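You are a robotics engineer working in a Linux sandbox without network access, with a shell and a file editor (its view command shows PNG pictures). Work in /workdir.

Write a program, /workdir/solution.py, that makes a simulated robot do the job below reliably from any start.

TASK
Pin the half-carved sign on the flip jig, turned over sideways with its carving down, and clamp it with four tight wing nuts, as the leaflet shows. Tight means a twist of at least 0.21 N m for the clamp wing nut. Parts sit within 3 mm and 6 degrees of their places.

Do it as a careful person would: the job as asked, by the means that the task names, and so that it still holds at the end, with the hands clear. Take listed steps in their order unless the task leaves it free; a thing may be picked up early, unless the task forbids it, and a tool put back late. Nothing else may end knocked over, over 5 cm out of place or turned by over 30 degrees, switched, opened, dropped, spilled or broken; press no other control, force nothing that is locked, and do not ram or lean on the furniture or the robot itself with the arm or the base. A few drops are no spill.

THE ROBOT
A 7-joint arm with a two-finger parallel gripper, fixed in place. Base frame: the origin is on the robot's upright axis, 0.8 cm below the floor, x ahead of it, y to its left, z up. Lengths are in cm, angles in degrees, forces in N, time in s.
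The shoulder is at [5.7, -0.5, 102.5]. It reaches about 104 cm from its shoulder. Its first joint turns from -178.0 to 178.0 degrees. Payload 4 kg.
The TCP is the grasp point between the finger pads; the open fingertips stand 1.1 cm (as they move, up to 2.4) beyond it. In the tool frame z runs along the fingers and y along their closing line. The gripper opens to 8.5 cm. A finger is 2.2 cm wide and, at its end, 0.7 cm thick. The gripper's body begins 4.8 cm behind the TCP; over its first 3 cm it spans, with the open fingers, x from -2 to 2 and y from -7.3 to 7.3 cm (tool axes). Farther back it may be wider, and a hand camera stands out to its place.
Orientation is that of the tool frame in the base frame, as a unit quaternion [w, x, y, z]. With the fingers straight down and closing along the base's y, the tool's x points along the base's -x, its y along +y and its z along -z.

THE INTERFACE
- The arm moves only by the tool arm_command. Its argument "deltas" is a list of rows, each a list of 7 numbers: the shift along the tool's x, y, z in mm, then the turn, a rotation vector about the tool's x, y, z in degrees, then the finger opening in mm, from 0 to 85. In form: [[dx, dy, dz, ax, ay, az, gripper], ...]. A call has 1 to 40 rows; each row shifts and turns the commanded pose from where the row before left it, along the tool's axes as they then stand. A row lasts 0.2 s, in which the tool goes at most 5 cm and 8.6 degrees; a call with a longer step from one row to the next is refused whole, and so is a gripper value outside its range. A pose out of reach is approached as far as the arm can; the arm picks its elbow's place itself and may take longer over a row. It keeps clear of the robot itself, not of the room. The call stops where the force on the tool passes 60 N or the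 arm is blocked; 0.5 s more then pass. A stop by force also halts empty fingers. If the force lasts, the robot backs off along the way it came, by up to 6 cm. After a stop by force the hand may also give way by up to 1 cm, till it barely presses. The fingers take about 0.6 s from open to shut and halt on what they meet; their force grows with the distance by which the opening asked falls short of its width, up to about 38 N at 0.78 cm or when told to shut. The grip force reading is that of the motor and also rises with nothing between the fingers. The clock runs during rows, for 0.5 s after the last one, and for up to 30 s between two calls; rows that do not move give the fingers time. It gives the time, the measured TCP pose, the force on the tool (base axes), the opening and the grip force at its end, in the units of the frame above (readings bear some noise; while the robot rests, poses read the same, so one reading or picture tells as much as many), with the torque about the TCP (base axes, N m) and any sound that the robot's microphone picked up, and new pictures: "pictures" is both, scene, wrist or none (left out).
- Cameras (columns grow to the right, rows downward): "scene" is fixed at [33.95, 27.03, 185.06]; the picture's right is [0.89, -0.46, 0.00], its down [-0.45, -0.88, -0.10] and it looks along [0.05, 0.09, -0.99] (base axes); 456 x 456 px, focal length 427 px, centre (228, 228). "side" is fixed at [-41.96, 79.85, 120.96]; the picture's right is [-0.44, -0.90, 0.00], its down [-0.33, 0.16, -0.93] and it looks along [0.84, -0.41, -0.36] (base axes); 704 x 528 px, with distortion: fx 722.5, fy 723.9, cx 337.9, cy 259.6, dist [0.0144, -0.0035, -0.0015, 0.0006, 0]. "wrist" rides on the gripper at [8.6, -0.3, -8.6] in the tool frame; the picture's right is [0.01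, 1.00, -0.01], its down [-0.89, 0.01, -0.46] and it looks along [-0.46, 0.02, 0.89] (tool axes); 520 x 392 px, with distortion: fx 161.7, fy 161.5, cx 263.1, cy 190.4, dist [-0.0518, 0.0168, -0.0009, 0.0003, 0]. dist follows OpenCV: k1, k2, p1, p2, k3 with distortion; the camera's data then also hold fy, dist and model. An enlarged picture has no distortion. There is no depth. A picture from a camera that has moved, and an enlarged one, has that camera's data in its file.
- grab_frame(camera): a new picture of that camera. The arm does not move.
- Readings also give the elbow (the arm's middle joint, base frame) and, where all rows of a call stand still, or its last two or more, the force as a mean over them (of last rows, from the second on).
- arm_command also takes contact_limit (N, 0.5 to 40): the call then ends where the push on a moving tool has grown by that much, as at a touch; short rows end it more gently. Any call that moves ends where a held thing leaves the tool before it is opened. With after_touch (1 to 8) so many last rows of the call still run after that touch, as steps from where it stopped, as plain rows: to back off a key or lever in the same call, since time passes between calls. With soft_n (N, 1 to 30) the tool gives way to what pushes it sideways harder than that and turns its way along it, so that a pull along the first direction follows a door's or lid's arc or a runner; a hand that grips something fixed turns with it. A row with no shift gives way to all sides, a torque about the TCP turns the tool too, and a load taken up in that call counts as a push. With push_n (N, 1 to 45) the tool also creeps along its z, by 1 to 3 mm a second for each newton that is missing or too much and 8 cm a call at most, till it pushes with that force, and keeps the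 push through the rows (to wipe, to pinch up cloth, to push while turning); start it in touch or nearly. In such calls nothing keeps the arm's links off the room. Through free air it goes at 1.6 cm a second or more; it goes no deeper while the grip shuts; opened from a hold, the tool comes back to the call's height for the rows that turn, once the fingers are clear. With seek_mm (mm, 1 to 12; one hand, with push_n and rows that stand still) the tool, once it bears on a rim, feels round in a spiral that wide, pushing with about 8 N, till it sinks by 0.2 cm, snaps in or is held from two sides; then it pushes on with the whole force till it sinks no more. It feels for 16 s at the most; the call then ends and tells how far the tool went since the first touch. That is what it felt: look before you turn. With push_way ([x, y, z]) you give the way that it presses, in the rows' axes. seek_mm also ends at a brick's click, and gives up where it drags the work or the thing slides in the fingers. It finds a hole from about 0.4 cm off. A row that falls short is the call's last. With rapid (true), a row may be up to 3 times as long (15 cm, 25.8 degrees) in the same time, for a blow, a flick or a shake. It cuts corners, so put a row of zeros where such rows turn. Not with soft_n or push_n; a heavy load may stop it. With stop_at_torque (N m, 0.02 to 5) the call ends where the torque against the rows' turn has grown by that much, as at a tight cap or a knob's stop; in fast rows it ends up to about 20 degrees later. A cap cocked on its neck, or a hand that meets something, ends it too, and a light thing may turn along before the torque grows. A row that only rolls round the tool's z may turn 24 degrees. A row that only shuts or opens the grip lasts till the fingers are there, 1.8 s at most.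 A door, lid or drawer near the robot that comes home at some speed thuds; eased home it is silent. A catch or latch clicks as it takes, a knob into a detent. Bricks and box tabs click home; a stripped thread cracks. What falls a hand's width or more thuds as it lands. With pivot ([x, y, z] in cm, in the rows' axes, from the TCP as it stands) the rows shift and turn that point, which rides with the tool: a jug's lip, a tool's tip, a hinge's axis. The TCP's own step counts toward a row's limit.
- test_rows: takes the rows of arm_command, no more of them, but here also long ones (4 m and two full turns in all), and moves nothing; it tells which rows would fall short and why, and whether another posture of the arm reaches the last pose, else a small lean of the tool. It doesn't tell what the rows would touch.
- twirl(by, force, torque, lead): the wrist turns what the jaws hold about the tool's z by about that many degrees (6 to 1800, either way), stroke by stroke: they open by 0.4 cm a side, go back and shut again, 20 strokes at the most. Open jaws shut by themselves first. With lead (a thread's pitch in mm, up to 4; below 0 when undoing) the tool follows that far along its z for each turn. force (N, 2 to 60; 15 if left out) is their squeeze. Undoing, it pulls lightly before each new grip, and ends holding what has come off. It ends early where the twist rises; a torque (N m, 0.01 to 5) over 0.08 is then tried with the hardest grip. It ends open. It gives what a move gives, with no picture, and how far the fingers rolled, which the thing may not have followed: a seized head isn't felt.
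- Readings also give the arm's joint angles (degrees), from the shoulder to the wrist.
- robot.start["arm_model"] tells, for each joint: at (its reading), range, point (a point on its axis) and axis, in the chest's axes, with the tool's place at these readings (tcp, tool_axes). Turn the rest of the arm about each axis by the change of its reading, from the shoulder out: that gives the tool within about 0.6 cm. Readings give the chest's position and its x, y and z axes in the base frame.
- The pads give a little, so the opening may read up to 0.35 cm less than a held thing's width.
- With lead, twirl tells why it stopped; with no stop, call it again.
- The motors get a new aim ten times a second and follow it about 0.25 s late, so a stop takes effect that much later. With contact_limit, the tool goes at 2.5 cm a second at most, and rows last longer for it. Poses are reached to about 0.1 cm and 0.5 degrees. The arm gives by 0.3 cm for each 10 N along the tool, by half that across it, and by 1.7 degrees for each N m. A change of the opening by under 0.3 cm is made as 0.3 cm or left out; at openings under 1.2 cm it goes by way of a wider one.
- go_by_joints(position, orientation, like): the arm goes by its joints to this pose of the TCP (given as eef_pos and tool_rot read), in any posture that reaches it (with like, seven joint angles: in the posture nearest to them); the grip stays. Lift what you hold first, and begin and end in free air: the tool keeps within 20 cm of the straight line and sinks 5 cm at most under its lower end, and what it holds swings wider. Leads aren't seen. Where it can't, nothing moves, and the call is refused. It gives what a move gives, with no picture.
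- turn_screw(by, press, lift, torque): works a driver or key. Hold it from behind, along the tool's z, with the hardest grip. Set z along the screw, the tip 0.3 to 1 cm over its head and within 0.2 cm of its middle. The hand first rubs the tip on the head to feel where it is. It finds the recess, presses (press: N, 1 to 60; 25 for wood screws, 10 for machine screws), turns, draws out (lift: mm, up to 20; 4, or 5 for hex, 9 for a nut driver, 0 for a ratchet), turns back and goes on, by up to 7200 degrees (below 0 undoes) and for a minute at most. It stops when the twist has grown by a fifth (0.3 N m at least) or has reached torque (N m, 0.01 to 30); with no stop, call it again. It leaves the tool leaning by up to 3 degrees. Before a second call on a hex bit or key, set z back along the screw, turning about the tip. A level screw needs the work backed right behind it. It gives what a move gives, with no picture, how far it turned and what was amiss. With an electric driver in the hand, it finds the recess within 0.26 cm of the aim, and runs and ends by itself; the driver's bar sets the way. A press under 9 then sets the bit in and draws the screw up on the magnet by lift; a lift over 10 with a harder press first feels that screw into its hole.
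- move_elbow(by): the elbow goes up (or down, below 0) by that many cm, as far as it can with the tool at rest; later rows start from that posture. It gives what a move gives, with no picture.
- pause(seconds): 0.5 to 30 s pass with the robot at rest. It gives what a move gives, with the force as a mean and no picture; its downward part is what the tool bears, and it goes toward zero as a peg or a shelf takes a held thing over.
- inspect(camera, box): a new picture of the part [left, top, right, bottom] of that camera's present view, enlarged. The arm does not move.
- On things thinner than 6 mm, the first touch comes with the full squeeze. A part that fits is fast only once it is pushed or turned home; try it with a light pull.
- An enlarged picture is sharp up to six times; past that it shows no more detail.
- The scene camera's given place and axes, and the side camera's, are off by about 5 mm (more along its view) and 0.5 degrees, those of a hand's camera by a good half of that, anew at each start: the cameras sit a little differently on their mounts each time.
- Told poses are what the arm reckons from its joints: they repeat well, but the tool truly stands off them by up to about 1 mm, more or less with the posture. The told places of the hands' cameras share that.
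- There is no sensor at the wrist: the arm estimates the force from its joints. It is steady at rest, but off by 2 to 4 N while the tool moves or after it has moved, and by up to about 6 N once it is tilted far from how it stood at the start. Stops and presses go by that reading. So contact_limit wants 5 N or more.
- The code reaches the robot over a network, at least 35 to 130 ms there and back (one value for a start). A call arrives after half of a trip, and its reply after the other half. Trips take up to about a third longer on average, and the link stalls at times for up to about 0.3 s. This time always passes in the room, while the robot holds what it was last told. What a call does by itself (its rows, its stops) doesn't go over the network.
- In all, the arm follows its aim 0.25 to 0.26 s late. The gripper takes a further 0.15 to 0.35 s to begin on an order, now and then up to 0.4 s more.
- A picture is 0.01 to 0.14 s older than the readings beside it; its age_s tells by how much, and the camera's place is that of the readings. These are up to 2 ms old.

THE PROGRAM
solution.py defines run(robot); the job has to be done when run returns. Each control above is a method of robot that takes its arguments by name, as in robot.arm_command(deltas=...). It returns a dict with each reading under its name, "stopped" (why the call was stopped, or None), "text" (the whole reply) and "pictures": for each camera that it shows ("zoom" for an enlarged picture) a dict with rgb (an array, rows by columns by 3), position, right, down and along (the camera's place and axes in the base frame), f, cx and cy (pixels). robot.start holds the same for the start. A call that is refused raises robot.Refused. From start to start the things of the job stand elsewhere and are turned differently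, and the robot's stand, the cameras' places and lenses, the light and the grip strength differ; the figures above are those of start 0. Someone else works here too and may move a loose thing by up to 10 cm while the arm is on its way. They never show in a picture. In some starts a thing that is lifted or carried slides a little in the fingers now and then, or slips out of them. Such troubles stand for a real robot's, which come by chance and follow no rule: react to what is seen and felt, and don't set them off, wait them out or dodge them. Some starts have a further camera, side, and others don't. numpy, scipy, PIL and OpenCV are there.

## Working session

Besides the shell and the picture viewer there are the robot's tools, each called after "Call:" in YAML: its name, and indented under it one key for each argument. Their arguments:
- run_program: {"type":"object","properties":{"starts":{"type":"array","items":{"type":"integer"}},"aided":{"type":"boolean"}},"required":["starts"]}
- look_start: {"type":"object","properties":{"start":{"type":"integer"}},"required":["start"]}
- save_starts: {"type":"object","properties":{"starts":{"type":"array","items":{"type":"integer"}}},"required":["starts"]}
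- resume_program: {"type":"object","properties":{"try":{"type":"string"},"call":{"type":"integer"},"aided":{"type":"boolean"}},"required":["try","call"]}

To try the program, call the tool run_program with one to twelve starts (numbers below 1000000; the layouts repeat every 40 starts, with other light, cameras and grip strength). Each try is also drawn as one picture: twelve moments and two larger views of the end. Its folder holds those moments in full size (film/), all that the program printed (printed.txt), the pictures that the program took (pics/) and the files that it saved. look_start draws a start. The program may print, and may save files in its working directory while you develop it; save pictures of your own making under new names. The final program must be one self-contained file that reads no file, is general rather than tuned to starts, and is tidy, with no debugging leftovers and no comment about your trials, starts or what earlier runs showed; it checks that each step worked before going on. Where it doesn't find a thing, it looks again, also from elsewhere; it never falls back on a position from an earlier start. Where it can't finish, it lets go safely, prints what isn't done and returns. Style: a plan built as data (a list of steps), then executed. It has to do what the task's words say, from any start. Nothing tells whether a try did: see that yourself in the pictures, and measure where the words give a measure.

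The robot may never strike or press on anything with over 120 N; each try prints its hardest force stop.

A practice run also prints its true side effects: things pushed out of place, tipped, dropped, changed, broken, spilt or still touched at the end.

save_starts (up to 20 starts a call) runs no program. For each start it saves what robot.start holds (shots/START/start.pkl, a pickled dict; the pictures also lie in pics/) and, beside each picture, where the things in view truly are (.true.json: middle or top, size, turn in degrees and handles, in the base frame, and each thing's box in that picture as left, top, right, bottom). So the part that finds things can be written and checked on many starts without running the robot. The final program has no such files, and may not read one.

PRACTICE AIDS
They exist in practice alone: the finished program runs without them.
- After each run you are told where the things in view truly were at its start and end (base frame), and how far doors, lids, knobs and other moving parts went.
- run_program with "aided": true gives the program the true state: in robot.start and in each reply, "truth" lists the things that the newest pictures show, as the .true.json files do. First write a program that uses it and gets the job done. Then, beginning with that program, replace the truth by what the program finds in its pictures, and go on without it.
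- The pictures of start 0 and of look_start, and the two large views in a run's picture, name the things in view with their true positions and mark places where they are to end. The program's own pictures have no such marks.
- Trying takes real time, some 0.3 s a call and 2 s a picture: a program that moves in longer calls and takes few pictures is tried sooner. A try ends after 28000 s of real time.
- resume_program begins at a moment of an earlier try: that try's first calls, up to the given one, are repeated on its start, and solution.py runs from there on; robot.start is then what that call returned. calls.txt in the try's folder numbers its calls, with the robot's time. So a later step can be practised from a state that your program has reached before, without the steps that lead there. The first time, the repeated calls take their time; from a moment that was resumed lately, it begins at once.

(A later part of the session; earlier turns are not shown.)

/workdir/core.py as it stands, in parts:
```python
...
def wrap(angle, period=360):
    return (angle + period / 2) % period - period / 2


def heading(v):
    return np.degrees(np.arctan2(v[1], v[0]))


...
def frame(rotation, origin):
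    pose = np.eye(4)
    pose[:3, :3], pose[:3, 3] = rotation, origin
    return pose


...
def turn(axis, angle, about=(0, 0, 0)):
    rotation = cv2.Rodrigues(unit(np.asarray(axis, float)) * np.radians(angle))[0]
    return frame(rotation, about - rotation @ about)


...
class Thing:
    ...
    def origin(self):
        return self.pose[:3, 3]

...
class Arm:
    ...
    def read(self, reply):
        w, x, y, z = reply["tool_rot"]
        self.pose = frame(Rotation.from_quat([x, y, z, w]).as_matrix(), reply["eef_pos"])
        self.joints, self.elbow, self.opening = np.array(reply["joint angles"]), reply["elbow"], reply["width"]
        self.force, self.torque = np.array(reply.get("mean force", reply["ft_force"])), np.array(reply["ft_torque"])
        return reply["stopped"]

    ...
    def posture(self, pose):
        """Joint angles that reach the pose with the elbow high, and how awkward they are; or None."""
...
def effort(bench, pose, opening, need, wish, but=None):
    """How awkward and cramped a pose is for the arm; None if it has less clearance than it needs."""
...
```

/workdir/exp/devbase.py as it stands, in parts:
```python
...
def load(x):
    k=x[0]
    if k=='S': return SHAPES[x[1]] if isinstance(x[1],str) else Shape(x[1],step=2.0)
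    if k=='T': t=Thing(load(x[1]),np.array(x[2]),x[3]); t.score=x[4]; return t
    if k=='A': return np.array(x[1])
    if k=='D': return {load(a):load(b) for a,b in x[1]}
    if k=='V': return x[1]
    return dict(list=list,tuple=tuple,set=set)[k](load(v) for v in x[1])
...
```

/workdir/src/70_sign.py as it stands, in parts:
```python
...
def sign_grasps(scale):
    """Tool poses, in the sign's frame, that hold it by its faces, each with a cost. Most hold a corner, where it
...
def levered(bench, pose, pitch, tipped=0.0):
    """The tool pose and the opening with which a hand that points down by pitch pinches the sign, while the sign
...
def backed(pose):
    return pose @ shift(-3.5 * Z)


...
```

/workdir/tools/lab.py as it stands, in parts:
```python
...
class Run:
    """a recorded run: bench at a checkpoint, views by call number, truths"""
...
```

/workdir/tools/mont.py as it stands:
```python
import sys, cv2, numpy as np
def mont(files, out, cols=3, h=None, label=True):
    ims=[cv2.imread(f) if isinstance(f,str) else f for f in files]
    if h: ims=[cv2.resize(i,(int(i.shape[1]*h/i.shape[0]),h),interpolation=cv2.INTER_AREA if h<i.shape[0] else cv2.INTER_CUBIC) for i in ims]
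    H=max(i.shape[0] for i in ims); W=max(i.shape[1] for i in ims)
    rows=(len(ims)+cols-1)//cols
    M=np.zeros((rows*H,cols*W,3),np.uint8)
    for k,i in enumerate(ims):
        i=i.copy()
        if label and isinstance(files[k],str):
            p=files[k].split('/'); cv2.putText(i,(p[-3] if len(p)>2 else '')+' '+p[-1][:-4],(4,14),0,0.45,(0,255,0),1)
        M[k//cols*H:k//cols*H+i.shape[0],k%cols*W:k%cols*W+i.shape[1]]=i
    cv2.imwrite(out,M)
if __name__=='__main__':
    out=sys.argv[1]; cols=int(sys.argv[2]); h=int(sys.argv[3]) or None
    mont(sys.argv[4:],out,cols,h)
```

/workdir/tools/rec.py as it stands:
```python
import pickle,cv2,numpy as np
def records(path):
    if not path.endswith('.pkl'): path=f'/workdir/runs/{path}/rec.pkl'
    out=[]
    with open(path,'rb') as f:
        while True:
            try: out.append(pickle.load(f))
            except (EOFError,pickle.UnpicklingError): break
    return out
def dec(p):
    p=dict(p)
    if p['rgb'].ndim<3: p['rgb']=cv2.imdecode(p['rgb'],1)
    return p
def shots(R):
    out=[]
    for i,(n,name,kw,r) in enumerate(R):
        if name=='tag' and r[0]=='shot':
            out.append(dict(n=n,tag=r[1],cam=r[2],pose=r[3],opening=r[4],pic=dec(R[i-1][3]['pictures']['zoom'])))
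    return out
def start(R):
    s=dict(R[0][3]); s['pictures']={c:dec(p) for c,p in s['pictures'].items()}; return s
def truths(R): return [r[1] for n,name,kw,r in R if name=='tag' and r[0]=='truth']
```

```bash
cd /workdir && cat > /tmp/q10.py <<'EOF'
exec(open('/workdir/tools/lab.py').read())
import pickle,collections
for name,own,J,T,flip in pickle.load(open('/tmp/tables.pkl','rb')):
    if int(name[9:]) not in (82,83,89,91,99,20,22,23,24,26,28,29): continue
    n=[int(l[1:l.index(']')]) for l in open(f'runs/{name}/log.txt') if '# STATE stand' in l][0]
    R=Run(name,n); b=R.b; sign=b.sign; G=sign_grasps(b.scale)
    lying=lambda a: frame((turn(Z,a)@sign.pose)[:3,:3],[*b.stand.origin[:2],sign.origin[2]])
    C=collections.defaultdict(collections.Counter)
    for i,row in enumerate(T):
        for k,(c,p) in enumerate(row):
            if p and k<36 and i%2==0:
                pose=lying(15*i)@G[k][1]; rel=int(round(wrap(heading(pose[:3,2])-heading(b.stand.origin-R.a.shoulder))/30)*30)
                if p<34: C[rel][str(p)]+=1; continue
                low=levered(b,pose,26)[0]
                why='kin' if R.a.posture(low) is None or R.a.posture(backed(low)) is None else 'col'
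                t=next((t for t in (14,18,22,26) if effort(b,levered(b,pose,t,t)[0],1.2,.5,.6,b.sign) is not None),34)
                C[rel][f'{why}>{t}']+=1
    print(name[9:],' '.join(f"[{r}: "+' '.join(f'{k}x{v}' for k,v in sorted(c.items()))+']' for r,c in sorted(C.items())))
EOF
python3 /tmp/q10.py
```

```text
82 [-90: 26x4 col>14x6 kin>22x2] [-60: 12x12 18x1 26x2 6x1 col>14x2] [-30: 12x8 26x4 6x6] [0: 26x3 kin>14x1] [30: 18x1 26x1 col>14x6 kin>14x1] [90: col>14x1 col>18x1]
83 [-60: 12x10 18x1 26x1 col>14x1] [-30: 12x18] [0: 12x5 26x1] [30: 26x2 col>14x8]
89 [-60: 18x4 26x4 col>14x1 kin>18x1 kin>22x2] [-30: 12x7 18x4 26x1 6x6] [0: 18x2 26x2 6x2 col>14x2] [30: 26x2 col>14x3 col>18x1] [60: col>14x7 col>18x2] [90: 26x1 col>14x1 kin>18x1]
91 [-90: col>14x1 col>18x1] [-60: 12x2 18x9 26x4 col>14x3] [-30: 12x8 18x2 col>14x1 kin>14x1 kin>18x1] [30: col>14x2 col>18x2 kin>18x1] [60: col>14x2 col>18x2] [90: 26x2 col>14x6 col>18x3]
99 [-60: 26x8 col>22x3 col>26x2] [-30: 18x2 26x8] [30: col>14x2] [60: col>14x7] [90: 26x2 col>14x10]
20 [-90: 26x4 col>18x6 col>22x2] [-60: 18x8 26x7 col>14x1] [-30: 18x5 col>14x1] [30: 26x4 col>14x4 col>18x1] [60: col>14x4 col>18x1]
22 [-60: 18x7 26x3 col>14x2 col>18x3 col>22x2 kin>18x1] [-30: 12x7 18x4 26x3 col>14x1 kin>14x3] [0: 26x1 col>14x5 kin>14x3] [30: 26x5 col>14x7 col>18x2] [60: 18x1 col>18x4] [90: 26x1 col>14x2]
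23 [-90: 26x2] [-60: 12x2 18x2 6x9 col>14x1] [-30: 12x3 6x15] [0: 26x2 col>14x1] [30: 26x8 col>14x6] [60: 26x3 col>14x10 col>18x2]
24 [-90: kin>22x1] [-60: 26x6 col>22x2 col>26x4] [-30: 26x6 col>18x1] [30: 26x1 col>14x5] [60: 26x2 col>14x13 col>18x1] [90: 26x5 col>14x14 col>18x1]
26 [-60: 26x7 kin>14x1 kin>18x2 kin>22x1] [-30: 12x2 18x8 26x3 col>14x2] [0: 26x2 col>14x3 kin>14x2] [30: 26x6 col>14x11] [60: col>14x7 col>18x1] [90: col>14x1]
28 [-90: kin>22x4 kin>26x2] [-60: 26x5 col>18x1 col>22x4 col>26x3] [-30: 18x2 26x7 col>14x1] [30: 26x1 col>14x1] [90: 18x2 26x3 col>14x6 col>18x2]
29 [-90: 12x3 18x3 26x7] [-60: 12x12 col>14x2] [-30: 12x13 18x3 26x1 kin>14x1] [0: kin>14x2] [30: col>14x8 kin>14x1] [90: kin>18x1]
```

```bash
cd /workdir && wc -l src/*.py && cat src/70_sign.py
```

```text
    22 src/00_head.py
   212 src/10_geometry.py
   103 src/20_models.py
   269 src/30_vision.py
   257 src/40_arm.py
   346 src/50_bench.py
   363 src/60_parts.py
    99 src/65_pins.py
   306 src/70_sign.py
    70 src/75_clamps.py
   156 src/80_nuts.py
    60 src/90_plan.py
  2263 total
# ---------------------------------------------------------------- the sign

def sign_seat(jig):
    return jig.place(SIGN_HALF[2] * Z) @ turn(Y, 180)


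def sign_grasps(scale):
    """Tool poses, in the sign's frame, that hold it by its faces, each with a cost. Most hold a corner, where it
    will overhang the jig's riser; those that hold the middle of a side serve to turn it round on its battens."""
    grasps = []
    for x, y, up, slant in product((1, -1), (1, -1), (1, -1), range(5, 90, 10)):
        outward = toward(90 - slant)
        tip = np.array([RISER_HALF_WIDTH * scale + 0.35 + PAD_HALF_WIDTH * outward[1], 5.2 * scale, 0])
        if not 20 < slant < 80:
            tip = outward * min((SIGN_HALF[:2] * scale - 2) / outward[:2])
        inward = -outward * (x, y, 0)
        grasps.append((abs(slant - 47) / 15, frame(np.column_stack([np.cross(up * Z, inward), up * Z, inward]),
                                                   tip * (x, y, 0) - fingertip(1.2) * inward)))
    return grasps


def levered(bench, pose, pitch, tipped=0.0):
    """The tool pose and the opening with which a hand that points down by pitch pinches the sign, while the sign
    is tipped up over its far batten. Pose is the flat grasp of the lying sign; tipped by pitch, it is flat again."""
    thickness, ahead, askew = 2 * SIGN_HALF[2] * bench.scale, pose[:3, 2], np.radians(pitch - tipped)
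    hinge, under = np.cross(Z, ahead), pose[:3, 3] - thickness / 2 * Z
    width = (thickness + fingertip(thickness) * np.sin(askew)) / np.cos(askew)
    far = max((corner - under) @ ahead for corner in bench.stand.corners if corner[2] > bench.stand.middle[2])
    pinch = turn(hinge, pitch - tipped, under) @ shift((width - thickness) / 2 * Z) @ pose
    return turn(hinge, tipped, under + far * ahead) @ pinch, width


def backed(pose):
    return pose @ shift(-3.5 * Z)


def stoop_path(bench, pose):
    """Poses that lead from high up, with the fingers down, to above a more level pose.
    On that way a held sign clears the bench, and its weight doesn't twist it in the fingers."""
    arm = bench.arm
    top = frame((swing(pose[:3, 2], -Z) @ pose)[:3, :3], arm.shoulder + 54 * toward(heading(pose[:3, 3] - arm.shoulder)))
    path = [between(top, pose, share) for share in np.linspace(0, 1, 7)]
    return [arm.drawn_in(shift((bench.safe_height - 18.5 * way[2, 2] - way[2, 3]) * Z) @ way) for way in path]


def path_cost(arm, path):
    """How awkward a path is at its worst; None if the arm can't follow it."""
    postures = []
    for posture in map(arm.posture, path):
        if posture is None or postures and np.abs(posture[0] - postures[-1][0]).max() > 70:
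            return None
        postures.append(posture)
    return max(cost for _, cost in postures)


def straighten_up(bench):
    arm = bench.arm
    if arm.pose[2, 2] > -0.85:
        top, *path = stoop_path(bench, arm.aim)
        arm.step(top, 2.5, 6, path[::-1])


def stoop_to(bench, pose):
    top, *path = stoop_path(bench, pose)
    straighten_up(bench)
    bench.arm.travel(top, top[2, 3] - 8)
    bench.arm.move(pose, 2.5, 6, path)


def stance_at_stand(bench, pose):
    """The cost and the least pitch of the hand with which the sign can be taken or laid down in this flat grasp."""
    for pitch in (6, 12, 18, 26, 34):
        pinch, width = levered(bench, pose, pitch)
        if effort(bench, pinch, width + 1, 0.25, 0.3, bench.sign) is None:
            continue
        flat = levered(bench, pose, pitch, pitch)[0]
        costs = [path_cost(bench.arm, [pinch, end, *stoop_path(bench, end)[::-1]]) for end in (backed(pinch), flat)]
        sagging = turn(np.cross(pose[:3, 2], Z), 5, pinch[:3, 3]) @ pinch
        if None not in costs and all(bench.clearance(hand_at(way, width + 1), bench.sign, 0.3) > need
                                     for way, need in ((backed(pinch), 0.25), (sagging, 0), (backed(sagging), 0))):
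            return max(costs) + (pitch / 14) ** 3, pitch
    return np.inf, None


def stance_at_jig(bench, pose):
    """The cost and the least height over its seat at which the sign can be let go from this grasp."""
    cost = path_cost(bench.arm, [pose, backed(pose), *stoop_path(bench, pose)[::-1]])
    for lift in np.linspace(0.1, (PIN_LENGTH - PIN_DEPTH) * bench.scale - 0.45, 7) if cost is not None else ():
        if all(bench.clearance(hand_at(shift(lift * Z) @ way, 2.2), bench.sign, 0.3) > 0.17 for way in (pose, backed(pose))):
            return cost + lift ** 2 + 10 * max(0, lift - 1.6), lift
    return np.inf, None


def plan_sign(bench):
    """How to take the sign from its battens: the grasp and, if it isn't to go to the jig in that grasp,
    the pose in which to lay it back on the battens, on the cheapest way to a better one."""
    sign, (own, grasps) = bench.sign, zip(*sign_grasps(bench.scale))
    middle = [*bench.stand.origin[:2], sign.origin[2]]
    places = [sign.pose] + [frame((turn(Z, angle) @ sign.pose)[:3, :3], middle) for angle in range(15, 360, 15)]
    at_jig = np.array([stance_at_jig(bench, sign_seat(bench.jig) @ grasp)[0] for grasp in grasps])
    at_stand = np.array([[stance_at_stand(bench, place @ grasp)[0] for grasp in grasps] for place in places])
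    thereabouts = np.mean([np.minimum(np.roll(at_stand, off, axis=0), at_stand + 6) for off in (-1, 0, 0, 1)], axis=0)
    regrasp = [4 + 6 * sum(norm(turn_vector(place, used)) < 8 for used in bench.used_turns) for place in places]
    onward = own + at_jig
    for _ in places:
        by_way_of = (at_stand + (regrasp + np.min(thereabouts + onward, axis=1))[:, None])[1:]
        onward = own + np.minimum(at_jig, by_way_of.min(axis=0))
    k = np.argmin(at_stand[0] + onward)
    if at_stand[0, k] + onward[k] == np.inf:
        raise Trouble("there is no room to bring the sign to the jig")
    DEBUG('route', k, at_stand[0, k], onward[k], 15 + 15 * by_way_of[:, k].argmin())
    return grasps[k], None if at_jig[k] <= by_way_of[:, k].min() else places[1 + by_way_of[:, k].argmin()]


def sign_views(bench, points, margin=1.5):
    return [bench.arm.look(camera, points, margin) for camera in (bench.arm.scene, bench.arm.wrist)]


def measure_sign(bench, views):
    sign = bench.sign
    guesses = [sign.at(turn(Z, yaw, sign.origin) @ sign.pose) for yaw in (0, -6, 6)]
    sign = best_of(fit_around(guess, views, slack(0.5, 0.3, 0.1, 3), 2) for guess in guesses)
    if is_missing(sign, views, SURE[SIGN] - 0.1, SIGN.drawn):
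        raise Trouble("the sign is not where it was seen")
    bench.sign = sign


def find_stand(bench, views):
    """The stand under the sign, of which only the rim shows, and that in shadow."""
    foot, height = [*bench.sign.origin[:2], bench.level], bench.sign.corners[:, 2].min() - bench.level
    shapes = [stand_shape(height, *sizes) for sizes in product((1, 0.95, 1.05), repeat=2)]
    turned = [Thing(shapes[0], standing(foot, yaw)) for yaw in range(0, 180, 3)]
    offsets = box(np.linspace(-4, 4, 25), np.linspace(-4, 4, 25), [0])
    totals = sum(Chart(view.without_shadows(), foot + Z, 16, 0.15, 1.4).matches(turned, offsets) for view in views)
    totals = totals - norm(offsets, axis=1) ** 2 / 2
    yaw, offset = np.unravel_index(totals.argmax(), totals.shape)
    return best_of(fit(Thing(shape, shift(offsets[offset]) @ turned[yaw].pose), views, slack(1, 0, 0, 5), 0.4)
                   for shape in shapes)


def measure_stand(bench):
    """Look under the sign from three sides, and at it from above."""
    arm, sign = bench.arm, bench.sign
    arm.grip(8.5)
    views = [view_from(bench, sign.origin - 3 * Z, [heading(arm.shoulder - sign.origin) + side], 13, 14)
             for side in (70, 0, -70)] + [arm.look(arm.scene, sign.corners, 6)]
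    for view in views:
        view.screens[1:] = [bench.jig]
    measure_sign(bench, views)
    for view in views:
        view.screens.append(bench.sign)
    bench.stand = find_stand(bench, views)
    CHECK(bench.sign, bench.stand); checkpoint(bench, 'stand')


def approach_sign(bench):
    """Bring the hand before the corner by which the sign is to be taken; give that plan."""
    measure_stand(bench)
    sign = bench.sign
    grasp, turned = plan_sign(bench)
    pitch = stance_at_stand(bench, sign.pose @ grasp)[1]
    pinch, width = levered(bench, sign.pose @ grasp, pitch)
    bench.arm.grip(width + 1)
    stoop_to(bench, shift(5 * Z) @ backed(pinch))
    measure_sign(bench, sign_views(bench, sign.corners, 3))
    DEBUG('plan', pitch, turned is None, bench.sign.origin - sign.origin); CHECK(bench.sign)
    if norm(bench.sign.corners - sign.corners, axis=1).max() > 0.9:
        raise Trouble("the sign has been moved")
    return bench.sign.pose @ grasp, pitch, turned


def take_sign(bench):
    """Lift the sign off its battens; give the pose in which it has to be laid back there, if any."""
    arm = bench.arm
    pose, pitch, turned = approach_sign(bench)
    pinch = levered(bench, pose, pitch)[0]
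    for goal in (backed(pinch), pinch):
        if not arm.reach(goal):
            arm.step(backed(arm.aim))
            raise Trouble("the hand met something on its way to the sign")
    arm.grip(0)
    DEBUG('pinch', arm.opening, levered(bench, pose, pitch)[1])
    bench.held, bench.sign = bench.sign.at(inv(pose) @ bench.sign.pose), None
    path = [levered(bench, pose, pitch, share * pitch)[0] for share in (0.33, 0.66, 1)]
    arm.move(shift(3 * Z) @ path[-1], 0.5, via=path)
    check_grip(bench, SIGN)
    return turned


def look_at_sign(bench):
    """Measure how the sign lies in the fingers, and where the jig stands, with both cameras."""
    arm, jig = bench.arm, bench.jig.at(bench.jig.pose)
    check_grip(bench, SIGN)
    sign = bench.held.at(arm.pose @ bench.held.pose)
    over_jig = norm((sign.origin - jig.origin)[:2]) < 8
    views = sign_views(bench, np.vstack([sign.corners, jig.corners]) if over_jig else sign.corners)
    views[1].camera = own = Camera("wrist", arm.wrist.lens, slack(0.15, 0.15, 0.3, 0.3))
    own.fix = arm.wrist.fix
    room, pads = slack(0.5, 0.2, 1, 3), apply(arm.pose, 1.4 * Z)
    found = fit(sign, views, room, 0.35)
    if not plain(found):
        found = best_of([found] + [fit_around(sign.at(turn(Z, angle, pads) @ sign.pose), views, room, 0.8)
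                                   for angle in range(-24, 25, 4)])
    if over_jig:
        jig_views = [copy(view) for view in views]
        for view in jig_views:
            view.screens = [*view.screens, found]
        jig = fit_around(jig, jig_views[:1], slack(0.3, 0, 0, 1), 0.6)
        adjust([(found, view) for view in views] + [(jig, view) for view in jig_views],
               {found: room, jig: slack(0.3, 0, 0, 1), own: own.doubt}, 0.2)
        DEBUG('jig', [rate(jig, [v]) for v in jig_views], jig.origin - bench.jig.origin)
        if is_missing(jig, jig_views, SURE[JIG] - 0.1):
            raise Trouble("the jig is not where it was")
        bench.move_jig(jig)
    else:
        adjust([(found, view) for view in views], {found: room, own: own.doubt}, 0.2)
    DEBUG('sign', [rate(found, [v]) for v in views], 'moved', (found.origin - sign.origin) @ arm.pose[:3, :3], turn_vector(sign.pose, found.pose), 'cam', own.fix[:3, 3] - arm.wrist.fix[:3, 3], turn_vector(arm.wrist.fix, own.fix))
    if is_missing(found, views, SURE[SIGN] - 0.1):
        raise Trouble("the sign doesn't lie in the fingers as it should")
    bench.held = found.at(inv(arm.pose) @ found.pose)


def release_sign(bench, opening):
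    arm = bench.arm
    arm.grip(opening)
    bench.held = None
    arm.step(backed(arm.aim), stride=0.6)
    straighten_up(bench)


def rest_sign(bench, place):
    """Lay the sign back on its battens, in about this pose."""
    arm = bench.arm

    def price(angle):
        lying = place @ turn(Z, angle)
        pose = lying @ inv(bench.held.pose)
        pose = swing(pose[:3, 1], Z * np.sign(pose[2, 1]), pose[:3, 3]) @ pose
        pose[2, 3] = lying[2, 3]
        cost, pitch = stance_at_stand(bench, pose)
        return cost, (lying, pose, pitch)

    _, best = cheapest([(abs(angle) / 2, angle) for angle in range(-180, 180, 5)], price)
    if best is None:
        raise Trouble("there is no room to lay the sign down")
    lying, pose, pitch = best
    path = [levered(bench, pose, pitch, share * pitch)[0] for share in (1, 0.66, 0.33)]
    stoop_to(bench, shift(2 * Z) @ path[0])
    check_grip(bench, SIGN)
    pinch, width = levered(bench, pose, pitch)
    arm.step(pinch, 0.4, via=path)
    DEBUG('down', arm.opening, width, arm.force)
    bench.sign = bench.held.at(lying)
    bench.used_turns.append(lying)
    release_sign(bench, width + 1)


def thread_sign(bench):
    """Lower the held sign onto the pins and let go of it."""
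    arm, pin_tops = bench.arm, (PIN_LENGTH - PIN_DEPTH) * bench.scale
    stoop_to(bench, shift((pin_tops + 1.5) * Z) @ sign_seat(bench.jig) @ inv(bench.held.pose))
    for seek in (0, 2, 3):
        for height in (0.8, 0.3, 0.25):
            look_at_sign(bench)
            pose = sign_seat(bench.jig) @ inv(bench.held.pose)
            arm.settle(shift((pin_tops + height) * Z) @ pose, bench.held.to_base([(*hole, 0) for hole in HOLES]))
        lift = stance_at_jig(bench, pose)[1] or pin_tops - 0.7
        if seek:
            arm.press(6, seek=seek)
        DEBUG('lift', lift, seek)
        if arm.reach(shift((pose[2, 3] + lift - arm.aim[2, 3]) * Z) @ arm.aim, 0.12):
            bench.fitted[SIGN] = bench.held.at(sign_seat(bench.jig))
            return release_sign(bench, 2.2)
        arm.step(shift((pose[2, 3] + pin_tops + 1.5 - arm.aim[2, 3]) * Z) @ arm.aim, 0.4)
    raise Trouble("the sign doesn't go onto the pins")


def fit_sign(bench):
    """Turn the sign over, put it on the pins and press it down."""
    for _ in range(9):
        if SIGN in bench.fitted:
            return check_sign(bench)
        turned = take_sign(bench)
        look_at_sign(bench)
        CHECK(bench.held.at(bench.arm.pose @ bench.held.pose))
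        if turned is None:
            thread_sign(bench)
        else:
            rest_sign(bench, turned)
    raise Trouble("the sign could not be got into a good grip")


def check_sign(bench):
    """See that the sign is on the pins with its arrow the right way, and feel that it lies on the jig."""
    sign = bench.fitted[SIGN]
    view = view_from(bench, sign.origin + 8 * Z, [heading(bench.arm.pose[:3, 0])], 9, but=sign)
    seen = fit_around(sign, [view], slack(0.5, 1, 1, 2), 1.5)
    DEBUG('on jig', seen.score, rate(seen, [view], SIGN.drawn), seen.origin - sign.origin)
    if rate(seen, [view], SIGN.drawn) < 0.5 or norm((seen.origin - sign.origin)[:2]) > 1.2:
        raise Trouble("the sign doesn't lie on the pins as it should")
    proud = press_home(bench, bench.jig.to_base(2 * SIGN_HALF[2] * Z), PIN_LENGTH - PIN_DEPTH)
    DEBUG('proud', proud)
    if abs(proud) > 0.3:
        raise Trouble("the sign doesn't lie flat on the jig")
```

```bash
cd /workdir && cat src/00_head.py src/40_arm.py
```

```text
"""Pin a half-carved sign on its flip jig, carving down, and clamp it with four wing nuts.

Every thing of the job has a small solid model. Things are found, and each step is checked, by
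fitting the edges of these models to the pictures; the same models keep the hand clear of the
things. Lengths are in cm, angles in degrees, and a pose is a 4 x 4 matrix in the base frame.
"""
from collections import namedtuple
from copy import copy
from functools import lru_cache
from itertools import islice, product

import cv2
import numpy as np
from scipy.linalg import block_diag
from scipy.spatial import ConvexHull
from scipy.spatial.transform import Rotation


class Trouble(Exception):
    """A step did not come out as it should."""


# ---------------------------------------------------------------- the arm

class Arm:
    """Moves the tool and takes pictures.

    Pose, joints and opening are the latest readings; aim is where the motors are taken to pull the tool.
    """

    MAST = np.array([-5.5, 17.0])  # the pole on the robot's own stand
    MAST_ANGLE = 112  # beyond this angle of its first joint the upper arm would meet that pole
    YIELD = 0.02  # cm by which the tool yields away from the robot for each N that it pushes down

    def __init__(self, robot):
        self.robot = robot
        self.read(robot.start)
        self.aim, self.asked_opening = self.pose, min(self.opening, 8.5)
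        model = robot.start["arm_model"]
        points, axes = np.array([*model["point"], model["tcp"]]), np.array(model["axis"])
        self.shoulder = robot.start["chest position"] + np.array([*points[0, :2], points[1, 2]])
        self.foot = self.shoulder[2] - 28.5
        self.upper, self.fore, self.hand = (abs((points[k + 1] - points[k - 1]) @ axes[k]) for k in (2, 4, 6))
        self.limits = np.array(model["range"])
        self.limits[0, 1] = self.MAST_ANGLE
        self.stretch, self.out_of_reach = self.upper + self.fore - 0.6, []
        pictures = robot.start["pictures"]
        self.scene = Camera("scene", pictures["scene"], slack(0.6, 1.2, 0.6, 0.6))
        self.wrist = Camera("wrist", pictures["wrist"], slack(0.4, 0.6, 0.4, 0.4))
        self.mount = inv(self.pose) @ told_pose(pictures["wrist"])

    def read(self, reply):
        w, x, y, z = reply["tool_rot"]
        self.pose = frame(Rotation.from_quat([x, y, z, w]).as_matrix(), reply["eef_pos"])
        self.joints, self.elbow, self.opening = np.array(reply["joint angles"]), reply["elbow"], reply["width"]
        self.force, self.torque = np.array(reply.get("mean force", reply["ft_force"])), np.array(reply["ft_torque"])
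        return reply["stopped"]

    def look(self, camera, points, margin=0.0, screens=()):
        """An enlarged picture of the space round these points."""
        on_hand = camera is self.wrist
        pose = self.pose @ self.mount if on_hand else told_pose(camera.lens)
        points = np.reshape(points, (-1, 1, 3)) + box(both(margin), both(margin), [0]) @ pose[:3, :3].T
        reply = self.robot.inspect(camera=camera.name, box=camera.window(pose, points.reshape(-1, 3)))
        return View(camera, reply["pictures"]["zoom"], [self.body(on_hand), *screens])

    def body(self, fingers_only):
        """The robot's own parts, as a thing that hides others."""
        opening = round(self.opening, 1)
        joints = map(tuple, apply(inv(self.pose), [self.shoulder, self.elbow]).round())
        return Thing(fingers_shape(opening) if fingers_only else arm_shape(opening, *joints, (0, 0, -self.hand)), self.pose)

    def to_wrist(self, pose):
        """The line from the shoulder to the wrist with the tool at this pose."""
        return pose[:3, 3] - self.hand * pose[:3, 2] - self.shoulder

    def posture(self, pose):
        """Joint angles that reach the pose with the elbow high, and how awkward they are; or None."""
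        line = self.to_wrist(pose)
        length = norm(line)
        if length > self.stretch + 0.01 or norm(line[:2]) < 20:
            return None
        if any(norm((pose - bad)[:3, 3]) < 6 and norm(turn_vector(pose, bad)) < 12 for bad in self.out_of_reach):
            return None
        side = unit(np.cross(Z, line))
        along = (self.upper ** 2 - self.fore ** 2 + length ** 2) / (2 * length)
        out = np.sqrt(self.upper ** 2 - along ** 2) * np.cross(unit(line), side)
        for swivel in (0, 15, -15, 30, -30, 45, -45, 60, -60):
            elbow = along * unit(line) + apply(turn(line, swivel), out)
            upper, fore = unit(elbow), unit(line - elbow)
            hinge = unit(np.cross(upper, fore))
            first = min(self.ball_angles(np.column_stack([np.cross(hinge, upper), hinge, upper])),
                        key=lambda q: abs(q[2]))
            forearm = np.column_stack([np.cross(hinge, fore), hinge, fore])
            last = self.ball_angles(forearm.T @ pose[:3, :3] * (-1, -1, 1))[0]
            joints = np.array([*first, angle_between(upper, fore), *last]) * (1, 1, -1, 1, -1, 1, -1)
            room = np.minimum(joints - self.limits[:, 0], self.limits[:, 1] - joints).min()
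            links = self.shoulder + np.vstack([spaced(elbow, line, 3), spaced(line, line + 20 * pose[:3, 2], 3)])
            to_mast = norm(links[:, :2] - self.MAST, axis=1).min()
            if room > 3 and joints[5] > 12 and elbow[2] > -8 and to_mast > 9.5:
                cramped = max(0, 20 - room) + max(0, 25 - joints[5]) + 5 * max(0, 13 - to_mast)
                return joints, abs(swivel) / 20 + cramped / 10 + (joints[6] / 130) ** 2
        return None

    @staticmethod
    def ball_angles(r):
        """Both sets of turns about z, y and z that make up a rotation."""
        a, b, c = heading(r[:2, 2]), angle_between(r[:, 2], Z), heading((-r[2, 0], r[2, 1]))
        return [(a, b, c), (wrap(a + 180), -b, wrap(c + 180))]

    def leaned(self, pose, about, spare=0.0):
        """The pose, leaned about a point as little as brings it within reach."""
        axis = np.cross(about - self.shoulder, Z)
        for angle in np.arange(0, 60, 0.5):
            leaned = turn(axis, angle, about) @ pose
            if norm(self.to_wrist(leaned)) <= self.stretch - spare:
                break
        return leaned

    def drawn_in(self, pose, spare=0.0):
        """The pose, shifted level toward the robot if it is out of reach."""
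        line = self.to_wrist(pose)
        excess = norm(line[:2]) - np.sqrt((self.stretch - spare) ** 2 - line[2] ** 2)
        return shift(-max(excess, 0) * unit(line * (1, 1, 0))) @ pose

    def raised(self, pose, height):
        return self.drawn_in(shift(Z * max(0, height - pose[2, 3])) @ pose)

    def command(self, rows, **options):
        """Run rows of six numbers, or of seven with the opening in cm; tell why they stopped."""
        for first in range(0, len(rows), 40):
            deltas = []
            for row in rows[first:first + 40]:
                self.asked_opening = row[6] if len(row) > 6 else self.asked_opening
                self.aim = self.aim @ shift(row[:3]) @ turn(row[3:6], norm(row[3:6]))
                deltas.append((np.array([*row[:6], self.asked_opening]) * (10, 10, 10, 1, 1, 1, 10)).tolist())
            stopped = self.read(self.robot.arm_command(deltas=deltas, **options))
            self.aim = between(self.aim, self.pose, 0.35 if self.is_at(self.aim) and not stopped else 1)
            if stopped:
                return stopped
        return None

    def step(self, goal, stride=3.0, turning=7.0, via=(), **options):
        """Go straight toward a pose, by at most stride cm and turning degrees a row."""
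        rows = []
        for start, end in zip([self.aim, *via], [*via, goal]):
            way, spin = end[:3, 3] - start[:3, 3], turn_vector(start, end)
            count = int(max(norm(way) / stride, norm(spin) / turning)) + 1
            rows += [[*(way @ (start @ turn(spin, norm(spin) * k / count))[:3, :3] / count), *(spin / count)]
                     for k in range(count)]
        return self.command(rows, **options)

    def miss(self, goal):
        return norm(goal[:3, 3] - self.pose[:3, 3])

    def is_at(self, goal):
        return self.miss(goal) < 0.25 and norm(turn_vector(self.pose, goal)) < 1.2

    def try_move(self, goal, stride, turning, via):
        """Go straight toward a pose through free air; tell whether the tool got there."""
        for path in (via, (), ()):
            stopped = self.step(goal, stride, turning, path)
            if stopped:
                raise Trouble(f"the arm was stopped ({stopped})")
            if self.is_at(goal):
                return True
        return False

    def move(self, goal, stride=3.0, turning=7.0, via=()):
        if not self.try_move(goal, stride, turning, via):
            self.out_of_reach.append(goal)
            raise Trouble("the arm fell short of a pose")

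    def settle(self, goal, marks):
        """Creep to a pose until these points of the tool frame are closely in place, or something is in the way."""
        free = self.force
        for tolerance in np.linspace(0.05, 0.1, 10):
            self.step(goal, 0.5, 3.0)
            off = norm((apply(goal, marks) - apply(self.pose, marks)) * (1, 1, 0.5), axis=1).max()
            if off < tolerance or norm(self.force - free) > 8:
                return

    def feel(self, goal, limit=7, stride=0.4):
        """Go straight to a pose, but stop at a touch; tell whether there was one."""
        return bool(self.step(goal, stride, 2.0, contact_limit=limit))

    def reach(self, goal, stride=0.4):
        """Feel the way to a pose; tell whether the tool got there."""
        return any(not self.feel(goal, limit, stride) or self.miss(goal) < 0.25 for limit in (7, 5))

    @property
    def outward(self):
        return unit((self.pose[:3, 3] - self.shoulder) * (1, 1, 0))

    def steering(self, over, force):
        """Rows that keep the fingertips over their place in a pose while the push changes to a force."""
        tips, aside = fingertip(0) * Z, self.force * (1, 1, 0)
        way = apply(over, tips) - apply(self.pose, tips) + 0.015 * max(0, norm(aside) - 4) * unit(aside)
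        way -= self.YIELD * (force - self.force[2]) * self.outward
        return [[*(way * (0.5, 0.5, 0)) @ self.pose[:3, :3], 0, 0, 0]] * 2

    def press(self, force, over=None, seek=0):
        """Push down, keeping over a pose if one is given; on a rim, feel round for the hole within seek mm.
        Beyond the 45 N that can be asked, the push is slanted so that 45 N are its share along the slant."""
        share = min(1.0, 45 / force)
        way = -share * Z - np.sqrt(1 - share ** 2) * self.outward
        rows = [[0] * 6] * 3 if over is None else self.steering(over, force)
        self.command(rows + [[0] * 6] * 4, push_n=min(force, 45), push_way=(way @ self.pose[:3, :3]).tolist(),
                     **({"seek_mm": seek} if seek else {}))

    def press_down_to(self, goal, most=52):
        """Push ever harder until the tool has sunk to a pose, then ease off; tell how far it falls short."""
        for force in (10, 15, 21, 27, 33, 39, 45, 45, 48, 52, 52):
            there = self.pose[2, 3] < goal[2, 3] + 0.12
            self.press(force, goal)
            if there or force >= most:
                break
        for force in np.linspace(force, 3, int(force / 10) + 2)[1:]:
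            self.press(float(force), goal)
        return self.pose[2, 3] - goal[2, 3]

    def grip(self, opening, rows=1):
        """Bring the fingers to an opening, over so many rows."""
        openings = np.linspace(self.opening, opening, rows + 1)[1:].clip(0, 8.5)
        self.command([[0] * 6 + [width] for width in openings] + [[0] * 6])

    def rise(self, height):
        if self.pose[2, 3] < height - 0.5:
            self.step(self.raised(self.aim, height))

    def can_slide_to(self, goal, most_roll=120):
        """Whether a straight move gets to a pose in its good posture."""
        found = self.posture(goal)
        if found is None:
            return False
        change = np.abs(found[0] - self.joints)
        sweep = abs(wrap(heading(self.to_wrist(goal)) - heading(self.to_wrist(self.pose))))
        return self.joints[5] > 10 and sweep < 60 and change[2] < 55 and change[4] < 80 and change[6] < most_roll

    def slide_to(self, goal, joints):
        """Try a straight move to a pose with about these joint angles; tell whether the tool got there."""
        roll = self.joints[6] - joints[6]
        via = [self.aim @ turn(Z, share * (roll - 60 * np.sign(roll))) for share in (0.5, 1) if abs(roll) > 90]
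        return self.try_move(goal, 3.0, 8.0, via)

    def swing_to(self, goal, splits=2):
        """Go to a pose in free air, in a good posture."""
        found = self.posture(goal)
        if found is None:
            return self.move(goal)
        if self.can_slide_to(goal, 360) and self.slide_to(goal, found[0]):
            return None
        x, y, z, w = map(float, Rotation.from_matrix(goal[:3, :3]).as_quat())
        self.rise(goal[2, 3] + 5)
        try:
            self.read(self.robot.go_by_joints(position=self.raised(goal, goal[2, 3] + 5)[:3, 3].tolist(),
                                              orientation=[w, x, y, z], like=found[0].tolist()))
            self.aim = self.pose
        except self.robot.Refused:
            if splits:
                sweep = wrap(heading(self.to_wrist(goal)) - heading(self.to_wrist(self.pose)))
                halfway = turn(Z, sweep / 2, self.shoulder) @ between(self.pose, turn(Z, -sweep, self.shoulder) @ goal, 0.5)
                self.swing_to(self.drawn_in(halfway, 4), splits - 1)
                self.swing_to(goal, splits - 1)
        return self.move(goal)

    def travel(self, goal, height):
        """Go to a pose by way of a safe height."""
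        self.rise(height)
        self.swing_to(self.raised(goal, height))
        if not self.is_at(goal):
            self.move(goal)


def hand_down(origin, camera_side):
    """The tool pose with the fingers straight down and the hand camera toward this heading."""
    return standing(origin, camera_side) @ turn(X, 180)
```

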